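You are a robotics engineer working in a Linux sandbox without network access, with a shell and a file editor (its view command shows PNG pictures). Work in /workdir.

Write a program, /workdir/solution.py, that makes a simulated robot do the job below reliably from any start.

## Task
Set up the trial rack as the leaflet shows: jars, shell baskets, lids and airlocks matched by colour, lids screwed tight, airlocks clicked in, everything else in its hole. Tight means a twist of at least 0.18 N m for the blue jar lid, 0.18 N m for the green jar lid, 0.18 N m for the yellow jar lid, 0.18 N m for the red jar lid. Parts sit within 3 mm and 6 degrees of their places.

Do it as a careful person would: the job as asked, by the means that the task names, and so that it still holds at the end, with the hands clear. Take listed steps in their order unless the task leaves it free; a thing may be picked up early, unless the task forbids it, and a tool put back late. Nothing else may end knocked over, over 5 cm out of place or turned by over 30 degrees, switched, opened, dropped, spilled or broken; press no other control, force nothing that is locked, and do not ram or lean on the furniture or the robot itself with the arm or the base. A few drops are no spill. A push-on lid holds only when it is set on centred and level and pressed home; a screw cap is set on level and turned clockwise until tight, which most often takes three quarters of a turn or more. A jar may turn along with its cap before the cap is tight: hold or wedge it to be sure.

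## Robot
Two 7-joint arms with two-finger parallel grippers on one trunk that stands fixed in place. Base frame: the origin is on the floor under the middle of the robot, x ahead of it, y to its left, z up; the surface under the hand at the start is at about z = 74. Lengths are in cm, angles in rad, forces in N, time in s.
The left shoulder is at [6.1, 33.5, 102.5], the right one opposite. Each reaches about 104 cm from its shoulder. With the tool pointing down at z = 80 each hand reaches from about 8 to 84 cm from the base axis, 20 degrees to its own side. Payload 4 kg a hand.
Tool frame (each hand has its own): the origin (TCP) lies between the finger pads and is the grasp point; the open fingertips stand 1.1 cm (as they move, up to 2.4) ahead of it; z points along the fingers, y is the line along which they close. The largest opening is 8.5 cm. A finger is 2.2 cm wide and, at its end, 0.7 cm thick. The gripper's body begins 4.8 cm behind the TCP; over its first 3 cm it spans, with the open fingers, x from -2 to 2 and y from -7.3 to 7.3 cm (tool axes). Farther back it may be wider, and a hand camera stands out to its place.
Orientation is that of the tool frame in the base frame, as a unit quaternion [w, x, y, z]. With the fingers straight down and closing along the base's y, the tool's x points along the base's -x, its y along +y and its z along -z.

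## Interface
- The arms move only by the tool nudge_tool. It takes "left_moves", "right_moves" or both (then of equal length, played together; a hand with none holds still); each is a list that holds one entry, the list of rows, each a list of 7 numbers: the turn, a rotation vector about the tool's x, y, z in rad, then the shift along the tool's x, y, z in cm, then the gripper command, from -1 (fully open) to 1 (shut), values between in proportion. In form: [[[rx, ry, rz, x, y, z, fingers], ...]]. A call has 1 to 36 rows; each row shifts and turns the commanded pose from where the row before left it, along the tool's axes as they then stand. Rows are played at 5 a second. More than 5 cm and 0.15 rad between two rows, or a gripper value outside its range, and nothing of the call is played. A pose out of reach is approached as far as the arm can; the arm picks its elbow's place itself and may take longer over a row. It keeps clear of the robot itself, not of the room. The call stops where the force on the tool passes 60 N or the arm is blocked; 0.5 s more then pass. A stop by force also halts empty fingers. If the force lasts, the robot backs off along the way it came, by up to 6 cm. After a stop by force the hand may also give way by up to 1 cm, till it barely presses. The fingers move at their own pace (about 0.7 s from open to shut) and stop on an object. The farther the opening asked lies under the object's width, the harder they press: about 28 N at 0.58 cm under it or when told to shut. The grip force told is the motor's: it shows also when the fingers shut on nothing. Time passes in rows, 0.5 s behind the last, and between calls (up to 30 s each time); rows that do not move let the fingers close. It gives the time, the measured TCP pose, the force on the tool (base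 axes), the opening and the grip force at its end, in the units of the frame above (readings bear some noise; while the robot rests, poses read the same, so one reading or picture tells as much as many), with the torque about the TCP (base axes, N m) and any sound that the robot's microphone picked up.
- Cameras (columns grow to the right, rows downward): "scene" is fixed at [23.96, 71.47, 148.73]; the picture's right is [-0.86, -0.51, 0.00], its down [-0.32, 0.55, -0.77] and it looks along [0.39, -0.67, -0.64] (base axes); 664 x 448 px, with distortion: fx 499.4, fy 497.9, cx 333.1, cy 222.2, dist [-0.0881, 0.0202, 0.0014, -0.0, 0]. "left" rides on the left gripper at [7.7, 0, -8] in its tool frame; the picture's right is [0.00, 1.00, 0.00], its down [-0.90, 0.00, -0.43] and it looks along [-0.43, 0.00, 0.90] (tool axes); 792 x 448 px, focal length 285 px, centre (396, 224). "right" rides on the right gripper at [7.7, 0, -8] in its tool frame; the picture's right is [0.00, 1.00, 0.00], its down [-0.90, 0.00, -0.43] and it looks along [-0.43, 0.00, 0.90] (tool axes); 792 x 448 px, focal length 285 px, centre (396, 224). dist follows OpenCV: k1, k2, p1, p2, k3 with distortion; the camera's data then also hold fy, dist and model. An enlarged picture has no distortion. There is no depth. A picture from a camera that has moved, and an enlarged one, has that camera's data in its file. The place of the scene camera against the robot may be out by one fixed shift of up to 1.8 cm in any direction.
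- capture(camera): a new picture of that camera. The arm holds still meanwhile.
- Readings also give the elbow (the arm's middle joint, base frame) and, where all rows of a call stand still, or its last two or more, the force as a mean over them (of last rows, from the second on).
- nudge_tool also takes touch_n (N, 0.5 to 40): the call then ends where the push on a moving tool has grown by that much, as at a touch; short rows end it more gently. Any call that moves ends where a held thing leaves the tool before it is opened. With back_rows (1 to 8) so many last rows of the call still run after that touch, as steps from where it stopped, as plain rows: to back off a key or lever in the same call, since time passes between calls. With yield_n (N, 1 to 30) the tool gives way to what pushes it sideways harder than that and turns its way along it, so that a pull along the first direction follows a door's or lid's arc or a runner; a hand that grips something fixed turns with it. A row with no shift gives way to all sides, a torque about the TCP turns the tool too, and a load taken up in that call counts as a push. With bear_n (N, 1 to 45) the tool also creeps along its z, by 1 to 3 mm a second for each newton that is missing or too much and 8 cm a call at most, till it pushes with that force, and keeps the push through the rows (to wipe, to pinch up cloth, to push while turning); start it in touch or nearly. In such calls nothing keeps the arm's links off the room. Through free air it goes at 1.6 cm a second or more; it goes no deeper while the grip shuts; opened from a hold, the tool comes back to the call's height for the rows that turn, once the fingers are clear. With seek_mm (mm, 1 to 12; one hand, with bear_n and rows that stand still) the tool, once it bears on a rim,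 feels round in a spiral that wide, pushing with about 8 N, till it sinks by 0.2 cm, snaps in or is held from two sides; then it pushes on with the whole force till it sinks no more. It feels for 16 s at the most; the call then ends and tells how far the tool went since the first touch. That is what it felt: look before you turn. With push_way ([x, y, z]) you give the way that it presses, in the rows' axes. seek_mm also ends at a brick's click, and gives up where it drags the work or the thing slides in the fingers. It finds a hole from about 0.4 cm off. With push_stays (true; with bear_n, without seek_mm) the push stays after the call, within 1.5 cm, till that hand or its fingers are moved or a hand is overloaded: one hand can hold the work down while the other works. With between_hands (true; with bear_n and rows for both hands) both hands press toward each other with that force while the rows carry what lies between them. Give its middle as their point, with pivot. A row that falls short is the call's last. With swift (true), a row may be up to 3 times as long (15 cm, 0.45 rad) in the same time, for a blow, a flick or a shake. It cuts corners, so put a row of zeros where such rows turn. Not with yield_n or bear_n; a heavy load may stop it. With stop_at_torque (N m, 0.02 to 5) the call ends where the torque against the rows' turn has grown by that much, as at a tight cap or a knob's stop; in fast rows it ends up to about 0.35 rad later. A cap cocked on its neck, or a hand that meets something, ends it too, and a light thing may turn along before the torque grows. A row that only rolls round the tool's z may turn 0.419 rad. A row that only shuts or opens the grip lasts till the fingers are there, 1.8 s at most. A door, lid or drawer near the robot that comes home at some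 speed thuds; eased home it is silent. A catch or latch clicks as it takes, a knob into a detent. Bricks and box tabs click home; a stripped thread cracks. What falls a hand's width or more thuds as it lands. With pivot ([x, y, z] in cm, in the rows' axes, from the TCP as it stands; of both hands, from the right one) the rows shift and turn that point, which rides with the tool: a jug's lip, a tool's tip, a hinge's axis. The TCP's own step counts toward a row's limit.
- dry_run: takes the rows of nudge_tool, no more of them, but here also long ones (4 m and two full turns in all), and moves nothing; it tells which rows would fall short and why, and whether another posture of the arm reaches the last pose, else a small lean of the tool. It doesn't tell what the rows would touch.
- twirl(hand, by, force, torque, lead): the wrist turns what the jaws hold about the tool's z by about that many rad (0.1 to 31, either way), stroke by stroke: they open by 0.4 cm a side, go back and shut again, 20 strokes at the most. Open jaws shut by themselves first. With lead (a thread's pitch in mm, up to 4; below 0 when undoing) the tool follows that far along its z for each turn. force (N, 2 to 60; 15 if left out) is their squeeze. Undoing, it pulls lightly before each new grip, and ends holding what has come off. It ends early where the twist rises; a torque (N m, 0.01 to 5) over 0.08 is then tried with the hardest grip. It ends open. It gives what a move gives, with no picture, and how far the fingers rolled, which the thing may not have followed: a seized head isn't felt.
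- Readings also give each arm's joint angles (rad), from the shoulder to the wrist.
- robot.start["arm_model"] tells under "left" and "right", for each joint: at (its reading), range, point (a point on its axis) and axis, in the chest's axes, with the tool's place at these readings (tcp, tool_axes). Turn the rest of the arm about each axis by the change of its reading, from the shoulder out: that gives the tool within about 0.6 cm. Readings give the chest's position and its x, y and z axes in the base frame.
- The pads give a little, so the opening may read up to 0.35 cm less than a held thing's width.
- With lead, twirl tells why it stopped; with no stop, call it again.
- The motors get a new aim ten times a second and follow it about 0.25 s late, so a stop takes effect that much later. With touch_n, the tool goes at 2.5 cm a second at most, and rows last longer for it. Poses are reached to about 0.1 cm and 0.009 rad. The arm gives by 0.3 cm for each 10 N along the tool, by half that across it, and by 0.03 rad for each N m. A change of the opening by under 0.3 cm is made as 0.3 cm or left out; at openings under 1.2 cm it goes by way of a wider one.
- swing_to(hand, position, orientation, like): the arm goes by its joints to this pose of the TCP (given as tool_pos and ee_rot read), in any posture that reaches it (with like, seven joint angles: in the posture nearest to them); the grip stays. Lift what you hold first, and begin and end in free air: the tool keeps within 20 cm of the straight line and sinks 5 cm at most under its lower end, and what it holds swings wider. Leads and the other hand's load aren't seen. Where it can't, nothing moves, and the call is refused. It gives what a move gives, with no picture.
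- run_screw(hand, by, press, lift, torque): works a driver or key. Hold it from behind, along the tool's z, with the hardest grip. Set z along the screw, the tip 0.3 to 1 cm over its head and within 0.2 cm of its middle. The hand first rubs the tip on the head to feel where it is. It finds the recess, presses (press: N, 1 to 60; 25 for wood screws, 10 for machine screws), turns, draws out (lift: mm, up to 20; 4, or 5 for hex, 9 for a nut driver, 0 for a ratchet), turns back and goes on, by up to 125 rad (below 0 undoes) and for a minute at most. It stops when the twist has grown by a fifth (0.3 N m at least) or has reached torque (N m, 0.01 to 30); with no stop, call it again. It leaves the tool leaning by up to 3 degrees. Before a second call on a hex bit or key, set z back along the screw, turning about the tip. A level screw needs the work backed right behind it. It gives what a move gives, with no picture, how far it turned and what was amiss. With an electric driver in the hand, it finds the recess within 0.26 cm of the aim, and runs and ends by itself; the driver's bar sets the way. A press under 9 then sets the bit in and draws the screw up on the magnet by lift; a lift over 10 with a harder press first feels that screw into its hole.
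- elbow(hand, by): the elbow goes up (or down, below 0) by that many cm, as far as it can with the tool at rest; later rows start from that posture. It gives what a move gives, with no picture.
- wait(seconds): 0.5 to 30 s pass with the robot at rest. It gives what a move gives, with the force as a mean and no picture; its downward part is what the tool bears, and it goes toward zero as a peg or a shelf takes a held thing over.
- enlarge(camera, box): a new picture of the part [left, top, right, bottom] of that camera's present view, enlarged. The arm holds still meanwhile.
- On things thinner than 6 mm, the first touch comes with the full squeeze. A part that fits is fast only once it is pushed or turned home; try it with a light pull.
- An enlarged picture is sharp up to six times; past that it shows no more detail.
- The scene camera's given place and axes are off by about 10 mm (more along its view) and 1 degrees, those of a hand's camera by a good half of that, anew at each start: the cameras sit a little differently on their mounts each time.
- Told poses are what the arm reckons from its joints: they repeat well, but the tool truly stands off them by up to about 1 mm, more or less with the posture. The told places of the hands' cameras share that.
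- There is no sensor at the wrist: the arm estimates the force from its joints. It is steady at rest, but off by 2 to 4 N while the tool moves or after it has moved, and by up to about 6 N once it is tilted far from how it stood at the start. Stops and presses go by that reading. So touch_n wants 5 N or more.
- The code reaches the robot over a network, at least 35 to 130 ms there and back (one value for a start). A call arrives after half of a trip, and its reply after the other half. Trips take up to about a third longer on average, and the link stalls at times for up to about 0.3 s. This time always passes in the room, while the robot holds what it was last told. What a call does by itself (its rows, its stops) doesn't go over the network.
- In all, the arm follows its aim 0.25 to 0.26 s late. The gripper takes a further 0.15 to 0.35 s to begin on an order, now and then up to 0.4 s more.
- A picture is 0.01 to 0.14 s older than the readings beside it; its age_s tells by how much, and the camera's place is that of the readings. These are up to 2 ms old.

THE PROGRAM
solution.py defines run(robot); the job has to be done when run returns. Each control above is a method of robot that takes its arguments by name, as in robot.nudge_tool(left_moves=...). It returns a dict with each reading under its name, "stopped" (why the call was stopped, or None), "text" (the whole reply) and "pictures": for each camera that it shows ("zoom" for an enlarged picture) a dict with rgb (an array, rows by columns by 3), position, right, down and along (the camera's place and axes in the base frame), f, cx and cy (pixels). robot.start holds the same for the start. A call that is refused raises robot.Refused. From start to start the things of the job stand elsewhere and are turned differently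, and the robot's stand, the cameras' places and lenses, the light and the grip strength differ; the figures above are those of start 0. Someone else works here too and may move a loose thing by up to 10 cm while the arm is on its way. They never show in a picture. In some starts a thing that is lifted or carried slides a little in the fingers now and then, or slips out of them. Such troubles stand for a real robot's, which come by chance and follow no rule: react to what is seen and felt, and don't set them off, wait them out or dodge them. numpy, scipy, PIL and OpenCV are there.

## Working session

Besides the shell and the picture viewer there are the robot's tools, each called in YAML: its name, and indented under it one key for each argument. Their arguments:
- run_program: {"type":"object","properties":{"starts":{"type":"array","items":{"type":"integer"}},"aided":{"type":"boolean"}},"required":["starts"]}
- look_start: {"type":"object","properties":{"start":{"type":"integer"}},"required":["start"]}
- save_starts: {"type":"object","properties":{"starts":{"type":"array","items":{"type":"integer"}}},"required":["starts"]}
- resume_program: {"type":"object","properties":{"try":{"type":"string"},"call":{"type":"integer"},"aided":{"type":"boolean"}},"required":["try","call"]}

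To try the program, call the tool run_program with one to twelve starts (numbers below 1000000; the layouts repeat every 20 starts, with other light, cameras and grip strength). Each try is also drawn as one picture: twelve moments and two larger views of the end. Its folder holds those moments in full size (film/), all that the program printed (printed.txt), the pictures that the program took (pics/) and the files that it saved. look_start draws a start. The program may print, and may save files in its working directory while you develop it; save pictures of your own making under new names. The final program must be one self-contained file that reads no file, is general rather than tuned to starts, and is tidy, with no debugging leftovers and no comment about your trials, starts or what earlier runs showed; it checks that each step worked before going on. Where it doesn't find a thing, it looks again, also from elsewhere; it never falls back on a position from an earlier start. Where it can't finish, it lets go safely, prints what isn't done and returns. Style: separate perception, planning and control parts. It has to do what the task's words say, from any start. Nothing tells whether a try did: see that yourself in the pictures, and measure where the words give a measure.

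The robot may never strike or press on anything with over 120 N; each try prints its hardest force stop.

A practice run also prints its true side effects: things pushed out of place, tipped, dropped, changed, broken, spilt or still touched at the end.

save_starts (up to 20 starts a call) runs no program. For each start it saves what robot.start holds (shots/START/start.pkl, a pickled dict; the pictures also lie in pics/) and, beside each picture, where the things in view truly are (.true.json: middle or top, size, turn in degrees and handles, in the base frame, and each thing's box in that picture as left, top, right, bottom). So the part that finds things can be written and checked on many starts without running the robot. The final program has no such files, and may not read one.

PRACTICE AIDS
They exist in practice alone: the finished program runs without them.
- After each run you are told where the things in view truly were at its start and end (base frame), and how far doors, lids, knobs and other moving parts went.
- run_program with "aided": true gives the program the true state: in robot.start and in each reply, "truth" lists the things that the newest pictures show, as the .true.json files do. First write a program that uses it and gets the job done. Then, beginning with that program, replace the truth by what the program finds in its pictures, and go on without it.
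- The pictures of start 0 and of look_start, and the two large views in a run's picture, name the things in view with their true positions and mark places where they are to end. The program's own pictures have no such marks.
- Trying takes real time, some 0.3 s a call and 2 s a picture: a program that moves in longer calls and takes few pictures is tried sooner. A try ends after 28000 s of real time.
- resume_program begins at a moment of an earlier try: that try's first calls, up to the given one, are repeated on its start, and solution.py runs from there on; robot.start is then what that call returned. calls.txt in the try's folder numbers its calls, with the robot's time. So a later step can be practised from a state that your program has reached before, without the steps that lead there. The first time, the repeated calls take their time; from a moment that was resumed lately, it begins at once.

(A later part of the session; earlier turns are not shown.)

```bash
cd /workdir; ls; ls runs; wc -l src/*; cat runs/012_start0/dev.txt | cut -c1-260 | tail -80
```

```text
pics
runs
shots
solution.py
src
start0
tools
002_start0
003_start0
004_start0
005_start0
006_start0
007_start20
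007_start21
007_start22
007_start23
008_start24
008_start25
008_start26
008_start27
008_start28
008_start29
008_start30
008_start31
009_start32
009_start33
009_start34
009_start35
009_start36
009_start37
009_start38
009_start39
010_start0
011_start0
011_start4
012_start0
013_start1
013_start12
013_start13
013_start16
013_start3
013_start7
   130 src/00_head.py
   345 src/20_models.py
   600 src/30_perception.py
    75 src/40_kinematics.py
   349 src/50_planning.py
   404 src/60_control.py
    89 src/70_job.py
  1992 total
[0 0s] MOVE 0.2s ('green lid [ 45.61 -24.94  76.84] tilt0.0 yaw-115', 'right', 'cost 0.0 tilt 0', 2.0, 7.0, 'seat')
[2 592s]   refit 1 sup 0.96 n119 share 0.91 [ 0.06 -0.02 -0.   -0.    0.02  0.02] green lid [ 45.67 -24.97  76.84] tilt0.0 yaw-115 truth[ 45.7 -24.9  76.8] tilt0 yaw-173.0 over inf
[5 599s]   took 5.39
[9 607s]   anchor right [-0.03  0.03 -0.12  0.01  0.04 -0.02]
[9 607s]   anchor left [ 0.03  0.06  0.02  0.03 -0.01 -0.01]
[9 607s]   held 2 sup 0.85 in tool [ 0.03 -0.05  0.02  0.04  0.41 -0.  ] green lid [61.84 -0.76 88.82] tilt0.2 yaw-120 truth[61.9 -0.7 88.9] tilt1 yaw-178.0
[11 612s]   call nudge_tool right {'touch_n': 6.0} [61.91, -0.83, 86.2] F [-0.4, -0.6, 2.6] T [0.07, -0.18, 0.32] o 5.39 ['touch']
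[11 612s]   touch gap -0.09
[15 615s]   anchor right [-0.03  0.05 -0.12 -0.02  0.03 -0.02]
[15 615s]   anchor left [ 0.03  0.07  0.02  0.03 -0.   -0.01]
[15 615s]   refit 2 sup 0.83 n206 share 0.96 [ 0.06 -0.09 -0.13 -0.25 -0.19 -0.03] green lid [61.87 -0.87 84.9 ] tilt0.3 yaw-120 truth[61.9 -0.8 85. ] tilt0 yaw-178.0 over -0.13
[19 630s]   refit 1 sup 0.96 n110 share 0.94 [-0.08  0.12 -0.01 -0.03  0.   -0.1 ] green lid [61.79 -0.75 84.89] tilt0.4 yaw-120 truth[61.9 -0.8 85. ] tilt0 yaw-178.0 over -0.14
[23 645s]   call nudge_tool left {'stop_at_torque': 0.27} [61.8, -0.67, 85.94] F [-0.2, 2.4, -0.8] T [-0.26, -0.2, 0.1] o 5.37 []
[27 661s]   call nudge_tool left {'stop_at_torque': 0.27} [61.72, -0.65, 85.94] F [0.7, 0.6, 0.7] T [0.0, -0.39, -0.02] o 5.37 []
[31 677s]   call nudge_tool left {'stop_at_torque': 0.27} [61.75, -0.68, 85.85] F [2.0, 3.0, 3.0] T [-0.23, -0.25, 0.09] o 5.37 []
[35 697s]   call nudge_tool left {'stop_at_torque': 0.27} [61.74, -0.71, 85.8] F [1.7, 2.3, 3.3] T [-0.18, -0.14, 0.06] o 5.37 []
[39 713s]   call nudge_tool left {'stop_at_torque': 0.27} [61.76, -0.71, 85.78] F [1.4, 1.3, 3.7] T [-0.42, -0.34, 0.07] o 5.37 []
[43 729s]   call nudge_tool left {'stop_at_torque': 0.27} [61.76, -0.67, 85.63] F [0.1, 1.2, 0.7] T [-0.07, -0.14, 0.02] o 5.37 ['stopped in row 36 (left hand): the torque grew by the amount asked; the commanded pose is now the measured one']
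[47 732s]   anchor left [ 0.06  0.   -0.01  0.03  0.03  0.02]
[47 732s]   refit 1 sup 0.95 n106 share 0.96 [ 0.13  0.02 -0.26 -0.34  0.35  0.03] green lid [61.92 -0.74 84.33] tilt0.7 yaw-120 truth[62.  -0.7 84.4] tilt0 yaw5.0 over -0.70
[47 732s] SCREWED green lid False True
[48 732s]    TRUTH {'name': 'green jar lid', 'centre': [62.0, -0.7, 84.4], 'size': [5.4, 5.4, 3.8], 'yaw': 5.0, 'tilt': 0, 'foot_top_z': [82.5, 86.4]}
[51 744s]   refit 1 sup 0.94 n115 share 0.96 [-0.09  0.04 -0.02 -0.03 -0.03  0.4 ] green lid [61.83 -0.69 84.31] tilt0.7 yaw-120 truth[62.  -0.7 84.4] tilt0 yaw5.0 over -0.72
[54 748s]    TRUTH {'name': 'green jar lid', 'centre': [62.0, -0.7, 84.4], 'size': [5.4, 5.4, 3.8], 'yaw': 5.0, 'tilt': 0, 'foot_top_z': [82.5, 86.4]}
[55 760s]   call twirl left {'hand': 'left', 'by': 1.5, 'force': 15, 'torque': 0.18, 'lead': 3.0} [61.92, -0.65, 85.45] F [-0.4, 1.1, -0.5] T [-0.18, -0.21, 0.05] o 6.69 ['fingers rolled: 0.035', 'strokes: 2', 'stopped: the twist at the wrist rose to the torqu
[56 760s]    TRUTH {'name': 'green jar lid', 'centre': [62.0, -0.7, 84.4], 'size': [5.4, 5.4, 3.8], 'yaw': 0.0, 'tilt': 0, 'foot_top_z': [82.5, 86.3]}
[57 772s]   call twirl left {'hand': 'left', 'by': 1.5, 'force': 15, 'torque': 0.27, 'lead': 3.0} [61.89, -0.7, 85.5] F [-0.6, 1.7, 1.0] T [-0.35, -0.21, 0.02] o 6.71 ['fingers rolled: 0.157', 'strokes: 2', 'stopped: the twist at the wrist rose to the torque a
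[58 772s]    TRUTH {'name': 'green jar lid', 'centre': [61.9, -0.7, 84.4], 'size': [5.4, 5.4, 3.8], 'yaw': 0.0, 'tilt': 0, 'foot_top_z': [82.5, 86.3]}
[59 784s]   call twirl left {'hand': 'left', 'by': 1.5, 'force': 15, 'torque': 0.35, 'lead': 3.0} [61.92, -0.73, 85.51] F [0.4, 2.0, -0.3] T [-0.37, -0.13, 0.11] o 6.71 ['fingers rolled: 0.035', 'strokes: 2', 'stopped: the twist at the wrist rose to the torque
[60 784s]    TRUTH {'name': 'green jar lid', 'centre': [61.9, -0.7, 84.4], 'size': [5.4, 5.4, 3.8], 'yaw': 1.0, 'tilt': 0, 'foot_top_z': [82.5, 86.3]}
[61 797s]   call twirl left {'hand': 'left', 'by': -0.4, 'force': 15, 'torque': 0.1, 'lead': -3.0} [61.92, -0.76, 85.56] F [-1.1, 2.0, -0.4] T [-0.27, -0.3, 0.02] o 6.71 ['fingers rolled: -0.035', 'strokes: 2', 'stopped: the twist at the wrist rose to the torq
[62 797s]    TRUTH {'name': 'green jar lid', 'centre': [61.9, -0.8, 84.4], 'size': [5.4, 5.4, 3.8], 'yaw': 10.0, 'tilt': 0, 'foot_top_z': [82.5, 86.4]}
[63 810s]   call twirl left {'hand': 'left', 'by': -0.4, 'force': 15, 'torque': 0.18, 'lead': -3.0} [61.96, -0.74, 85.61] F [-0.5, 0.8, -0.5] T [-0.18, -0.17, 0.11] o 6.71 ['fingers rolled: -0.105', 'strokes: 2', 'stopped: the twist at the wrist rose to the to
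[64 810s]    TRUTH {'name': 'green jar lid', 'centre': [62.0, -0.8, 84.4], 'size': [5.4, 5.4, 3.8], 'yaw': 20.0, 'tilt': 0, 'foot_top_z': [82.5, 86.4]}
[65 816s]   call twirl left {'hand': 'left', 'by': -0.4, 'force': 15, 'torque': 0.25, 'lead': -3.0} [61.92, -0.72, 85.64] F [-0.7, 2.1, -0.4] T [-0.35, -0.21, 0.04] o 6.8 ['fingers rolled: -0.401', 'strokes: 1']
[66 816s]    TRUTH {'name': 'green jar lid', 'centre': [62.0, -0.7, 84.5], 'size': [5.4, 5.4, 3.8], 'yaw': 42.0, 'tilt': 0, 'foot_top_z': [82.5, 86.4]}
[67 822s]   call twirl left {'hand': 'left', 'by': -0.4, 'force': 15, 'torque': 0.35, 'lead': -3.0} [61.94, -0.72, 85.65] F [1.1, 1.4, -0.5] T [-0.22, -0.03, -0.06] o 6.8 ['fingers rolled: -0.401', 'strokes: 1']
[68 822s]    TRUTH {'name': 'green jar lid', 'centre': [62.0, -0.7, 84.5], 'size': [5.4, 5.4, 3.8], 'yaw': 65.0, 'tilt': 0, 'foot_top_z': [82.6, 86.4]}
[75 838s]   refit 1 sup 0.95 n115 share 0.93 [-0.02 -0.02 -0.01 -0.02 -0.01  0.01] blue lid [61.82  7.73 84.3 ] tilt1.0 yaw-15 truth[61.9  7.7 84.4] tilt0 yaw-122.0 over -0.73
[78 843s]    TRUTH {'name': 'blue jar lid', 'centre': [61.9, 7.7, 84.4], 'size': [5.4, 5.4, 3.8], 'yaw': -122.0, 'tilt': 0, 'foot_top_z': [82.5, 86.3]}
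[79 855s]   call twirl left {'hand': 'left', 'by': 1.5, 'force': 15, 'torque': 0.18, 'lead': 3.0} [61.86, 7.77, 85.46] F [-1.3, 1.4, -0.1] T [-0.28, -0.32, -0.04] o 6.75 ['fingers rolled: 0.035', 'strokes: 2', 'stopped: the twist at the wrist rose to the torqu
[80 855s]    TRUTH {'name': 'blue jar lid', 'centre': [62.0, 7.7, 84.4], 'size': [5.4, 5.4, 3.8], 'yaw': -123.0, 'tilt': 0, 'foot_top_z': [82.5, 86.3]}
[81 867s]   call twirl left {'hand': 'left', 'by': 1.5, 'force': 15, 'torque': 0.27, 'lead': 3.0} [61.92, 7.83, 85.48] F [-0.2, -0.1, 0.5] T [0.01, -0.26, -0.07] o 6.71 ['fingers rolled: 0.035', 'strokes: 2', 'stopped: the twist at the wrist rose to the torque
[82 867s]    TRUTH {'name': 'blue jar lid', 'centre': [61.9, 7.7, 84.4], 'size': [5.4, 5.4, 3.8], 'yaw': -124.0, 'tilt': 0, 'foot_top_z': [82.5, 86.3]}
[83 879s]   call twirl left {'hand': 'left', 'by': 1.5, 'force': 15, 'torque': 0.35, 'lead': 3.0} [61.9, 7.99, 85.54] F [0.1, 0.8, 0.2] T [-0.1, -0.24, -0.08] o 6.71 ['fingers rolled: 0.14', 'strokes: 2', 'stopped: the twist at the wrist rose to the torque ask
[84 879s]    TRUTH {'name': 'blue jar lid', 'centre': [61.9, 7.7, 84.4], 'size': [5.4, 5.4, 3.8], 'yaw': -124.0, 'tilt': 0, 'foot_top_z': [82.5, 86.3]}
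[85 892s]   call twirl left {'hand': 'left', 'by': 1.5, 'force': 15, 'torque': 0.45, 'lead': 3.0} [61.94, 8.02, 85.59] F [-0.2, 1.9, 1.7] T [-0.33, -0.12, -0.07] o 6.69 ['fingers rolled: 0.035', 'strokes: 2', 'stopped: the twist at the wrist rose to the torque
[86 892s]    TRUTH {'name': 'blue jar lid', 'centre': [61.9, 7.8, 84.4], 'size': [5.4, 5.4, 3.8], 'yaw': -122.0, 'tilt': 0, 'foot_top_z': [82.5, 86.3]}
[87 905s]   call twirl left {'hand': 'left', 'by': 1.5, 'force': 15, 'torque': 0.6, 'lead': 3.0} [62.02, 8.05, 85.65] F [-1.2, 1.9, 0.0] T [-0.47, -0.36, 0.01] o 6.71 ['fingers rolled: 0.192', 'strokes: 2', 'stopped: the twist at the wrist rose to the torque a
[88 905s]    TRUTH {'name': 'blue jar lid', 'centre': [61.9, 7.8, 84.4], 'size': [5.4, 5.4, 3.8], 'yaw': -122.0, 'tilt': 0, 'foot_top_z': [82.5, 86.3]}
[89 914s]   call twirl left {'hand': 'left', 'by': 1.5, 'force': 15, 'torque': 0.8, 'lead': 3.0} [62.26, 7.66, 85.72] F [0.3, 2.1, -0.7] T [-0.37, -0.1, 0.06] o 6.75 ['fingers rolled: 1.501', 'strokes: 2']
[90 914s]    TRUTH {'name': 'blue jar lid', 'centre': [62.0, 7.8, 84.4], 'size': [5.4, 5.4, 3.8], 'yaw': -126.0, 'tilt': 0, 'foot_top_z': [82.5, 86.3]}
[91 937s]   call twirl left {'hand': 'left', 'by': 1.5, 'force': 15, 'torque': 1.1, 'lead': 3.0} [62.12, 7.76, 85.8] F [-0.1, 1.6, -0.3] T [-0.36, -0.18, -0.08] o 6.71 ['fingers rolled: 1.501', 'strokes: 2']
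[92 937s]    TRUTH {'name': 'blue jar lid', 'centre': [62.0, 7.8, 84.4], 'size': [5.4, 5.4, 3.8], 'yaw': -126.0, 'tilt': 0, 'foot_top_z': [82.5, 86.3]}
[93 952s]   call twirl left {'hand': 'left', 'by': 1.5, 'force': 15, 'torque': 1.5, 'lead': 3.0} [62.02, 7.76, 85.83] F [-0.9, 1.3, 0.7] T [-0.22, -0.4, 0.15] o 6.8 ['fingers rolled: 1.501', 'strokes: 2']
[94 952s]    TRUTH {'name': 'blue jar lid', 'centre': [62.0, 7.7, 84.4], 'size': [5.4, 5.4, 3.8], 'yaw': -126.0, 'tilt': 0, 'foot_top_z': [82.5, 86.3]}
[96 954s] END cpu 4
```

```bash
cd /workdir; cat src/00_head.py src/20_models.py
```

```text
"""Sets up the trial rack as its leaflet shows.

Sections: geometry, models of the things, perception, kinematics, planning, control, the job.
Lengths are in cm and angles in rad; poses are 4 x 4 matrices in the base frame unless named otherwise.
"""
import contextlib
import copy
import functools
import itertools
from collections import Counter
from dataclasses import dataclass, replace

import cv2
import numpy as np
from scipy import ndimage
from scipy.spatial.transform import Rotation

# ======================================================================================================
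# Geometry
# ======================================================================================================

X, Y, Z = np.eye(3)
HANDS = ("left", "right")
SIDE = {"left": 1.0, "right": -1.0}
TOOL_DOWN = np.diag([-1.0, 1.0, -1.0])


def other_hand(hand):
    return HANDS[1 - HANDS.index(hand)]


def unit(v):
    return v / np.maximum(np.linalg.norm(v, axis=-1, keepdims=True), 1e-12)


def wrap(angle):
    return (angle + np.pi) % (2 * np.pi) - np.pi


def turn(rotvec):
    return Rotation.from_rotvec(rotvec).as_matrix()


def rotvec_of(rot):
    return Rotation.from_matrix(rot).as_rotvec()


def pose(position=(0, 0, 0), rot=np.eye(3)):
    position, rot = np.asarray(position, float), np.asarray(rot, float)
    out = np.zeros(np.broadcast_shapes(position.shape[:-1], rot.shape[:-2]) + (4, 4))
    out[..., :3, :3], out[..., :3, 3], out[..., 3, 3] = rot, position, 1
    return out


def inverse(frame):
    rot = np.swapaxes(frame[..., :3, :3], -1, -2)
    return pose(-(rot @ frame[..., :3, 3:])[..., 0], rot)


def apply(frame, points):
    """Points (n, 3) of one frame or of a stack of frames, in the outer frame."""
    return np.asarray(points, float) @ np.swapaxes(frame[..., :3, :3], -1, -2) + frame[..., None, :3, 3]


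def shifted(frame, by):
    out = np.array(frame, float)
    out[..., :3, 3] += by
    return out


def moved(frame, twist, about):
    """A pose, or a stack of poses, after a shift twist[:3] and a turn twist[3:] about a point of its own frame."""
    rot = turn(twist[..., 3:]) @ frame[..., :3, :3]
    return pose(frame[..., :3, 3] + twist[..., :3] + (frame[..., :3, :3] - rot) @ about, rot)


def twist_between(old, new, about):
    return np.r_[apply(new, [about])[0] - apply(old, [about])[0], rotvec_of(new[:3, :3] @ old[:3, :3].T)]


def swing(a, b):
    """Rotation vector of the shortest turn from direction a to direction b."""
    axis = np.cross(a, b)
    size = np.linalg.norm(axis, axis=-1, keepdims=True)
    return unit(axis + 1e-9 * X) * np.arctan2(size, np.sum(a * b, axis=-1, keepdims=True))


def angle_between(a, b):
    return float(np.arccos(np.clip(unit(a) @ unit(b), -1, 1)))


def spun(frame, angles):
    """A stack of poses: the frame turned about its own z axis by each of the angles."""
    return frame @ pose(rot=turn(np.outer(angles, Z)))


def tool_rot(yaw, lean=(0, 0, 0)):
    """Tool pointing down, turned by yaw about the vertical, then leant by a rotation vector."""
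    return turn(lean) @ turn(np.multiply.outer(yaw, Z)) @ TOOL_DOWN


def poses_along(positions, rots, step, roll):
    """Even steps of a motion whose positions and rotations are functions of a share from 0 to 1."""
    probe = np.linspace(0, 1, 13)
    shifts = np.linalg.norm(np.diff(positions(probe), axis=0), axis=1)
    turns = np.linalg.norm(rotvec_of(np.swapaxes(rots(probe)[:-1], 1, 2) @ rots(probe)[1:]), axis=1)
    count = int(np.ceil(12 * max(shifts.max() / step, turns.max() / roll, 1e-6)))
    shares = np.arange(1, count + 1) / count
    return pose(positions(shares), rots(shares))


def line(start, end, step=3.5, roll=0.12):
    """Poses on the straight way from one pose to another, without the first."""
    shift, rotvec = end[:3, 3] - start[:3, 3], rotvec_of(end[:3, :3] @ start[:3, :3].T)
    return poses_along(lambda share: start[:3, 3] + np.outer(share, shift),
                       lambda share: turn(np.outer(share, rotvec)) @ start[:3, :3], step, roll)


def level_lines(start, end, rider, step=3.5, roll=0.13):
    """Like line, but the rider (axes that are fixed in the moving frame) yaws about the vertical and leans no more
    than at the ends. Gives the way with the shorter yaw, then the one that yaws the other way round."""
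    ends = np.array([start[:3, :3], end[:3, :3]]) @ rider
    leans = swing(Z, ends[:, :, 2])
    first, last = rotvec_of(turn(-leans) @ ends)[:, 2]
    shift, short = end[:3, 3] - start[:3, 3], wrap(last - first)
    for yaw in (short, short - np.copysign(2 * np.pi, short)):
        if abs(yaw) < 5.7:
            yield poses_along(lambda share: start[:3, 3] + np.outer(share, shift),
                              lambda share: (turn(leans[0] + np.outer(share, leans[1] - leans[0]))
                                             @ turn(np.outer(first + share * yaw, Z)) @ rider.T), step, roll)

# ======================================================================================================
# Models of the things
# ======================================================================================================

COLOURS = ("blue", "green", "yellow", "red")

# What a pixel can be taken for. HIDDEN pixels tell nothing.
WOOD, BLUE, GREEN, YELLOW, RED, PINK, ORANGE, AMBER, PALE, WHITE, BLACK, ROSY, HIDDEN = range(13)
# Further paints of a model's faces. OWN stands for the colour that tells a thing from the others of its kind.
CREAM, MESH, GLASS, PLAIN, NOT_WHITE, ANY, OWN = range(13, 20)
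COLOUR_LABEL = dict(zip(COLOURS, (BLUE, GREEN, YELLOW, RED)))


@dataclass
class Edges:
    """Points on a model's visible edges, each with the edge's way, the way into its painted side and that paint."""
    points: np.ndarray
    along: np.ndarray
    inward: np.ndarray
    paints: np.ndarray

    def only(self, keep):
        return Edges(self.points[keep], self.along[keep], self.inward[keep], self.paints[keep])

    @staticmethod
    def joined(parts):
        return Edges(*map(np.concatenate, zip(*(vars(part).values() for part in parts))))

    @staticmethod
    def rectangle(middle, half, paint):
        """The sides of a level rectangle, given by its middle and half its size."""
        sides = []
        for out, along in ((X, Y), (-X, Y), (Y, X), (-Y, X)):
            length = along[:2] @ half - 0.25
            places = np.linspace(-length, length, 2 + int(length * 3))
            sides.append(Edges(middle + out * abs(out[:2] @ half) + np.outer(places, along), np.tile(along, (len(places), 1)),
                               np.tile(-out, (len(places), 1)), np.full(len(places), paint)))
        return Edges.joined(sides)


def disc(radius, z, paint=ANY):
    return radius, radius, radius, z, paint


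def box_distance(points, low, high):
    excess = np.maximum(low - points, points - high)
    return np.linalg.norm(np.maximum(excess, 0), axis=-1) + np.minimum(excess.max(-1), 0)


class Shape:
    """A solid made of rings about its z axis, from its foot up.

    A ring is a rounded rectangle: half its length, half its width, its corner radius, its height, and the
    paint of the face that leads from it to the next ring.
    """

    CELL, REACH = 0.05, 4.0
    SLIVER = 0.009              # a face that looks narrower than this angle has no edges that can be told apart

    def __init__(self, *rings, lines=(), patches=220):
        rings = np.array([disc(0, rings[0][3], rings[0][4]), *rings, disc(0, rings[-1][3])], float)
        self.height = rings[:, 3].max()
        self.lines = [line % (len(rings) - 1) for line in lines]
        self.strides = np.where(rings[:, 1] > 1.0, 1, 2)
        self.paints = rings[:-1, 4].astype(int)
        cores = rings[:, :2] - rings[:, 2:3]
        self.core = cores.max(0)
        self.round = not self.core.any()
        signs, angles = self._outline()
        self.outward = np.c_[np.cos(angles), np.sin(angles), 0 * angles]
        self.vertices = rings[:, 2, None, None] * self.outward + rings[:, 3, None, None] * Z
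        self.vertices[..., :2] += cores[:, None] * signs
        self.slopes = np.diff(self.vertices, axis=0)
        self.normals = unit(self.slopes[..., 2:] * self.outward - np.sum(self.slopes * self.outward, -1)[..., None] * Z)
        self.middle = self.height / 2 * Z
        self.radius = np.linalg.norm(self.vertices - self.middle, axis=-1).max()
        self.skin = np.unique(self.vertices[:, ::2].reshape(-1, 3).round(2), axis=0)
        self._scatter_patches(patches)
        self._tabulate_distances(rings)

    def _outline(self):
        if self.round:
            return np.zeros((48, 2)), np.linspace(0, 2 * np.pi, 48, endpoint=False)
        signs = np.r_[np.c_[np.ones(8), np.linspace(-0.85, 0.85, 8)], np.ones((6, 2))]
        angles = np.r_[np.zeros(8), np.linspace(0, np.pi / 2, 6)]
        quarters = np.arange(4) * np.pi / 2
        return (np.concatenate([signs @ turn(q * Z)[:2, :2].T for q in quarters]),
                np.concatenate([angles + q for q in quarters]))

    def _scatter_patches(self, count):
        """Small patches of equal area that cover the painted faces."""
        sides = np.roll(self.vertices, -1, axis=1) - self.vertices
        areas = np.linalg.norm(np.cross(self.slopes, (sides[1:] + sides[:-1]) / 2), axis=-1)
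        areas[self.paints == ANY] = 0
        shares = (np.arange(count) + 0.5) / count
        face, place = np.unravel_index(np.searchsorted(np.cumsum(areas) / areas.sum(), shares), areas.shape)
        low, high = (np.linalg.norm(sides[face + k, place], axis=1) ** 2 for k in (0, 1))
        up, around = (np.arange(count) * step % 1 for step in (0.618034, 0.754878))
        up = (up * (np.sqrt(low) + np.sqrt(high)) / (np.sqrt(low) + np.sqrt(low + up * (high - low)) + 1e-9))[:, None]
        self.patches = (self.vertices[face, place] + up * self.slopes[face, place]
                        + around[:, None] * ((1 - up) * sides[face, place] + up * sides[face + 1, place]))
        self.patch_normals = self.normals[face, place] * areas.sum() / count
        self.patch_paints = self.paints[face]

    def _tabulate_distances(self, rings):
        widths = np.maximum(rings[:, 0] - self.core[0], 0)
        inside = np.zeros((int((self.height + 2 * self.REACH) / self.CELL),
                           int((widths.max() + self.REACH) / self.CELL)), np.uint8)
        corners = np.c_[widths, rings[:, 3] + self.REACH] / self.CELL
        cv2.fillPoly(inside, [corners.round().astype(np.int32)], 1)
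        self.distances = self.CELL * (ndimage.distance_transform_edt(1 - inside) - ndimage.distance_transform_edt(inside))

    def distance(self, points):
        """From the surface, below zero inside; it levels off at REACH."""
        out = np.linalg.norm(np.maximum(np.abs(points[..., :2]) - self.core, 0), axis=-1)
        rows = np.clip((points[..., 2] + self.REACH) / self.CELL + 0.5, 0, self.distances.shape[0] - 1)
        columns = np.minimum(out / self.CELL + 0.5, self.distances.shape[1] - 1)
        return self.distances[rows.astype(int), columns.astype(int)]

    def edges(self, eye):
        """Outlines, creases and borders between paints, as seen from a point in the shape's own frame."""
        facing = np.sum(self.normals * (eye - self.vertices[:-1]), -1)
        lengths = np.linalg.norm(self.slopes, axis=-1)
        seen, found = facing > 0, []
        sliver = seen & (lengths > 0.5) & (lengths * facing / np.sum((eye - self.vertices[:-1]) ** 2, -1) < self.SLIVER)
        for face, paint in enumerate(self.paints):
            if paint in (ANY, MESH):
                continue
            for ring, other, way in ((face, face - 1, 1), (face + 1, face + 1, -1)):
                if 0 <= other < len(self.paints):
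                    border = ~seen[other] | (self.paints[other] != paint)
                    crease = (way > 0) & ((np.sum(self.normals[face] * self.normals[other], 1) < 0.5) | (ring in self.lines))
                    on = seen[face] & ~sliver[face] & ~sliver[other] & (border | crease)
                    found.append(Edges(self.vertices[ring, on], np.cross(Z, self.outward[on]),
                                       way * self.slopes[face, on], np.where(border, paint, ANY)[on]))
                    found[-1] = found[-1].only(slice(None, None, self.strides[ring]))
                    if paint == GLASS:
                        found[-1] = found[-1].only(found[-1].paints == GLASS)
            for place in np.flatnonzero(seen[face] != np.roll(seen[face], -1)):
                pair = [place, (place + 1) % seen.shape[1]]
                blend = facing[face, pair[::-1]] * [1, -1] / np.diff(facing[face, pair])
                foot, slope, normal = (blend @ part[face, pair] for part in (self.vertices, self.slopes, self.normals))
                count = int(np.linalg.norm(np.cross(slope, unit(eye - foot))) / 0.22)
                found.append(Edges(foot + np.outer((np.arange(count) + 0.5) / max(count, 1), slope),
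                                   np.tile(slope, (count, 1)), np.tile(-normal, (count, 1)), np.full(count, paint)))
        edges = Edges.joined(found)
        return edges.only(~self.hides(edges.points, eye, -0.07))

    def hides(self, points, eye, margin):
        """Whether the lines of sight to the points pass nearer to the shape than the margin."""
        ways = unit(eye - points)
        nearest = np.sum((self.middle - points) * ways, 1)
        steps = np.maximum(nearest[:, None] + np.linspace(-self.radius, self.radius, 40), 0)
        return self.distance(points[:, None] + steps[..., None] * ways[:, None]).min(1) < margin


@dataclass(frozen=True)
class Grip:
    """Where the pads may take a part."""
    height: float               # of the middle of their contact, over the part's foot
    overlap: float              # by which the fingertips pass that middle
    width: float
    cost: float = 0
    quarters: tuple = None      # quarter turns about the part at which the pads meet flats; None if it is round there


@dataclass(frozen=True, eq=False)
class Kind:
    """A kind of part: its shape, where it is gripped, and how high its foot is over the rack's top."""
    name: str
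    shape: Shape
    grips: tuple
    entry: float                # where it first meets what takes it
    seat: float                 # where it comes to rest
    likeness: int = 0           # in how many ways, turned about its axis, it goes there; 0 if it is round
    reversed_about: float = 0   # its colours look the same when it is turned end for end about this height
    push: float = 0             # force that it needs to click in


FLATS = (0, 1, 2, 3)
JAR = Kind("jar", Shape(
    (2.2, 2.2, 0.7, 0, GLASS), (2.5, 2.5, 1.0, 0.3, GLASS), (2.53, 2.53, 1.03, 2.93, OWN), (2.53, 2.53, 1.03, 5.73, GLASS),
    (2.5, 2.5, 1.0, 6.0, GLASS), disc(2.15, 6.3, GLASS), disc(2.15, 8.0), patches=400),
    grips=(Grip(4.7, 1.3, 5.0, 0, FLATS), Grip(5.2, 0.8, 5.0, 0.4, FLATS), Grip(7.2, 0.8, 4.3, 1.5), Grip(2.5, 1.0, 5.0, 3, FLATS)),
    entry=0.0, seat=-2.2, likeness=4, reversed_about=4.33)
BASKET = Kind("basket", Shape(
    disc(1.4, 0), disc(1.7, 0.3), disc(1.7, 0.6, MESH), disc(1.7, 5.4), disc(1.7, 5.8, OWN), disc(2.2, 5.8, OWN),
    disc(2.2, 7.2, OWN), disc(1.55, 7.2)),
    grips=(Grip(6.6, 0.75, 4.4), Grip(2.6, 1.0, 3.4, 3)), entry=5.8, seat=0.0)
LID = Kind("lid", Shape(
    disc(2.7, 0, OWN), disc(2.7, 3.1, OWN), disc(1.1, 3.1, BLACK), disc(1.1, 3.8, BLACK)),
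    grips=(Grip(2.0, 1.0, 5.4), Grip(2.4, 0.7, 5.4, 0.5), Grip(1.2, 0.8, 5.4, 3)), entry=7.2, seat=5.25)
AIRLOCK = Kind("airlock", Shape(
    disc(0.38, 0, OWN), disc(0.5, 0.12, OWN), disc(0.5, 1.0, OWN), disc(0.8, 1.0, OWN), disc(0.8, 1.7, GLASS),
    disc(1.0, 1.7, GLASS), disc(1.4, 2.15, GLASS), disc(1.4, 5.0, OWN), disc(1.48, 5.0, OWN), disc(1.48, 6.0, OWN),
    disc(1.33, 6.2, OWN)),
    grips=(Grip(5.4, 1.4, 3.0), Grip(5.2, 0.8, 3.0, 0.3), Grip(3.2, 0.8, 2.8, 3)), entry=8.4, seat=7.4, push=25)
FUNNEL = Kind("funnel", Shape(
    disc(0.55, 0, OWN), disc(0.55, 2.0, OWN), disc(0.9, 2.0, OWN), disc(0.9, 2.3, OWN), disc(2.6, 4.7, OWN),
    disc(2.6, 5.8, OWN), disc(2.42, 5.8, OWN), lines=[-1]),
    grips=(Grip(5.25, 0.9, 5.2), Grip(5.25, 0.3, 5.2, 2.5), Grip(1.0, 0.6, 1.1, 3)), entry=0.0, seat=-2.0)
BOTTLE = Kind("bottle", Shape(
    disc(1.8, 0, OWN), disc(2.1, 0.3, OWN), disc(2.1, 3.0, CREAM), disc(2.1, 5.8, OWN), disc(2.1, 6.4, OWN),
    disc(1.0, 8.0, PALE), disc(1.18, 8.0, PALE), disc(1.18, 9.5, PALE)),
    grips=(Grip(5.2, 1.2, 4.2), Grip(5.6, 0.8, 4.2, 0.4), Grip(8.8, 0.7, 2.4, 1.5), Grip(2.5, 1.0, 4.2, 3)),
    entry=0.0, seat=-2.2)
MARKER = Kind("marker", Shape(
    (0.3, 2.25, 0.1, 0, CREAM), (0.3, 2.25, 0.1, 6.0, OWN)),
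    grips=(Grip(4.8, 1.2, 4.5, 0, (0, 2)), Grip(5.0, 1.0, 0.6, 1.0, (1, 3)), Grip(4.8, 0.25, 4.5, 1.5, (0, 2))),
    entry=0.0, seat=-2.2, likeness=1)
CUP = Kind("cup", Shape(
    disc(1.45, 0, OWN), disc(1.7, 0.25, OWN), disc(1.7, 4.55, OWN), disc(1.45, 4.55, OWN), lines=[-1]),
    grips=(Grip(3.8, 1.0, 3.4), Grip(4.0, 0.7, 3.4, 0.4), Grip(1.6, 0.8, 3.4, 3)),
    entry=0.0, seat=-2.2, reversed_about=2.3)

STEPS = ((JAR,), (BASKET,), (LID,), (AIRLOCK,), (FUNNEL, BOTTLE), (MARKER, CUP))       # the leaflet's order
STANDS_ON = {BASKET: JAR, LID: BASKET, AIRLOCK: LID}
LID_TIGHT_SEAT, THREAD_PITCH, LID_TORQUE = 4.6, 0.3, 0.27


def block(half_length, half_width, corner, height):
    return Shape((half_length, half_width, corner, 0, WOOD), (half_length, half_width, corner, height, WOOD))


class Leaflet:
    """The leaflet's front, which leans back. Its origin is the middle of its foot; it faces -x."""

    HALF_WIDTH, HEIGHT, LEAN = 21.2, 30.2, 0.53
    middle = np.array([0, 0, 4.0])

    def __init__(self):
        across, up = (part.ravel() for part in np.meshgrid(np.arange(-25, 25.1, 2.0), np.arange(-3, 30, 2.0)))
        inside = (np.abs(across) < self.HALF_WIDTH) & (up > 0)
        self.patches, self.patch_paints = np.c_[0 * up, across, up], np.where(inside, PALE, NOT_WHITE)
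        self.patch_normals = np.outer(np.where(inside, 4.0, 10.0), -X)
        front = Edges.rectangle(0 * X, (self.HEIGHT / 2, self.HALF_WIDTH), PALE)
        upright = turn(np.pi / 2 * Y).T
        self.borders = Edges(front.points @ upright + self.HEIGHT / 2 * Z, front.along @ upright, front.inward @ upright,
                             front.paints)

    def edges(self, eye):
        return self.borders

    def distance(self, points):
        """From the leaflet and the prop behind it."""
        return box_distance(points, np.array([0, -self.HALF_WIDTH, -20]), np.array([25, self.HALF_WIDTH, self.HEIGHT]))


class Rack:
    """The rack on its board. Its origin is the middle of its top; the jars' pockets lie towards +x."""

    HALF = np.array([7.5, 17.5])
    TOP, BOARD, TABLE = 77.9, 74.9, 74.0
    middle = np.zeros(3)
    POCKETS = {colour: np.array([3.0, 12.75 - 8.5 * k, 0]) for k, colour in enumerate(COLOURS)}
    HOLES = {kind: np.array([-4.4, 13.0 - 8.5 * k, 0]) for k, kind in enumerate((BOTTLE, FUNNEL, CUP, MARKER))}
    BOARD_CORNERS = np.array([[-22, -44, -9], [10, 44, BOARD - TOP]])
    MARKER_STAND = np.array([-15, 4, BOARD - TOP])
    RING_STAND = block(1.2, 1.2, 1.2, 1.3)
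    FIXTURES = (((0, 0), block(*HALF, 0.1, TOP - BOARD)), (MARKER_STAND[:2], block(1.1, 2.9, 0.1, 1.4)),
                *zip(((-15, -4), (-4, 23), (4, 39), (-4, -39), (4, -39)), [RING_STAND] * 5))
    LABEL_OFFSET, LABEL_HALF = np.array([-3.57, 0, 0]), np.array([0.7, 2.8])

    def __init__(self):
        borders = [Edges.rectangle(0 * X, self.HALF, ANY), Edges.rectangle(self.HOLES[MARKER], (0.35, 2.35), ANY)]
        patches = []
        for colour, pocket in self.POCKETS.items():
            label, paint = pocket + self.LABEL_OFFSET, COLOUR_LABEL[colour]
            borders += [Edges.rectangle(pocket, (2.59, 2.59), ANY), Edges.rectangle(label, self.LABEL_HALF, paint)]
            for across in (-2.3, 0, 2.3):
                patches += [(*(label + [along, across, 0]), paint) for along in (-0.45, 0.45)]
                patches += [(*(label + [-1.3, across, 0]), PLAIN), (*(pocket + [across / 2, across / 2, -2.2]), paint),
                            (*(label + [across / 4, 3.6, 0]), PLAIN), (*(label + [across / 4, -3.6, 0]), PLAIN)]
        for kind, radius in ((BOTTLE, 2.2), (FUNNEL, 0.6), (CUP, 1.8)):
            angles = np.linspace(0, 2 * np.pi, int(radius * 14), endpoint=False)
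            out = np.c_[np.cos(angles), np.sin(angles), 0 * angles]
            borders.append(Edges(self.HOLES[kind] + radius * out, np.cross(Z, out), -out, np.full(len(out), ANY)))
        self.borders = Edges.joined(borders)
        patches = np.array(patches)
        self.patches, self.patch_paints = patches[:, :3], patches[:, 3].astype(int)
        self.patch_normals = np.tile(Z, (len(patches), 1))

    def edges(self, eye):
        return self.borders

    @classmethod
    def floor(cls, points):
        """Height of the rack, the board or the table under points of the rack's frame, in that frame."""
        on_rack = np.all(np.abs(points[..., :2]) < cls.HALF, -1)
        on_board = np.all((points[..., :2] > cls.BOARD_CORNERS[0, :2]) & (points[..., :2] < cls.BOARD_CORNERS[1, :2]), -1)
        return np.select([on_rack, on_board], [cls.TOP, cls.BOARD], cls.TABLE) - cls.TOP


class Gripper:
    """The hand in the tool frame, as blocks of eight corners each."""

    MAX_OPENING, FOCAL = 8.5, 285.0
    CAMERA = pose([7.73, 0, -8.04], [[0, -0.9027, -0.4303], [1, 0, 0], [0, -0.4303, 0.9027]])

    @staticmethod
    def tip(opening):
        """How far the fingertips stand ahead of the TCP."""
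        return np.sqrt(5.7 ** 2 - (opening / 2 - 0.62) ** 2) - 3.29

    @staticmethod
    def _block(*ends):
        """From two rectangles, each given by its x range, y range and z."""
        return np.array([[[(x, y, z) for y in ys] for x in xs] for xs, ys, z in ends], float)

    @classmethod
    def fingers(cls, opening):
        half, tip = opening / 2, cls.tip(opening)
        pad, back, link = (half, half + 0.75), (half, half + 1.4), (half - 0.2, half + 3.0)
        one = np.array([cls._block(((-0.85, 0.85), pad, tip), ((-1.1, 1.1), pad, tip - 0.35)),
                        cls._block(((-1.1, 1.1), pad, tip - 0.35), ((-1.1, 1.1), pad, tip - 3.8)),
                        cls._block(((-0.7, 0.7), back, tip - 0.6), ((-0.7, 0.7), back, tip - 3.8)),
                        cls._block(((-1.4, 1.4), back, tip - 3.7), ((-1.9, 1.9), link, tip - 4.6)),
                        cls._block(((-1.9, 1.9), link, tip - 4.6), ((-1.9, 1.9), (0.4, 5.4 + half / 3), -8.8))])
        return np.concatenate([one, one * [1, -1, 1]])

    @classmethod
    def body(cls):
        boxes = (((-2, 2), 4.2, -10, -4.8), ((-3.6, 3.6), 3.6, -20, -10), ((6.6, 10), 1.5, -11, -7.4),
                 ((3.6, 7), 1.0, -12.5, -9), ((3.5, 8), 4.6, -16.5, -13.5), ((-5.3, -2.8), 1.5, -11.8, -8.2),
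                 ((-4.4, 4.4), 4.4, -36, -20))
        return np.array([cls._block((xs, (-y, y), back), (xs, (-y, y), front)) for xs, y, back, front in boxes])

    @classmethod
    @functools.lru_cache(maxsize=None)
    def skin(cls, opening, grip_width):
        """Points on the hand's surface, with the fingers as long as they get when they shut to the grip's width,
        and the room that each point should have to spare."""
        fingers = cls.fingers(opening)
        fingers[[0, 5], 0, ..., 2] = cls.tip(grip_width)
        fingers[[0, 5], 1, ..., 2] = fingers[[1, 6], 0, ..., 2] = cls.tip(grip_width) - 0.35
        spacings = [0.6, 0.7, 0.8, 1.1, 1.6] * 2 + [2.2, 2.4, 1.3, 1.8, 1.8, 1.8, 3.5]
        points, spare = [], []
        for corners, spacing in zip(np.concatenate([fingers, cls.body()]), spacings):
            counts = [2 + int(np.linalg.norm(np.diff(corners, axis=k), axis=-1).max() / spacing) for k in range(3)]
            shares = np.array(list(itertools.product(*(np.linspace(0, 1, count) for count in counts))))
            shares = shares[np.any(shares % 1 == 0, axis=1)]
            points.append(np.einsum("ni,nj,nk,ijkx->nx", *(np.c_[1 - share, share] for share in shares.T), corners))
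            spare.append(np.full(len(shares), 0.4 * max(spacing - 0.8, 0)))
        return np.concatenate(points), np.concatenate(spare)
```

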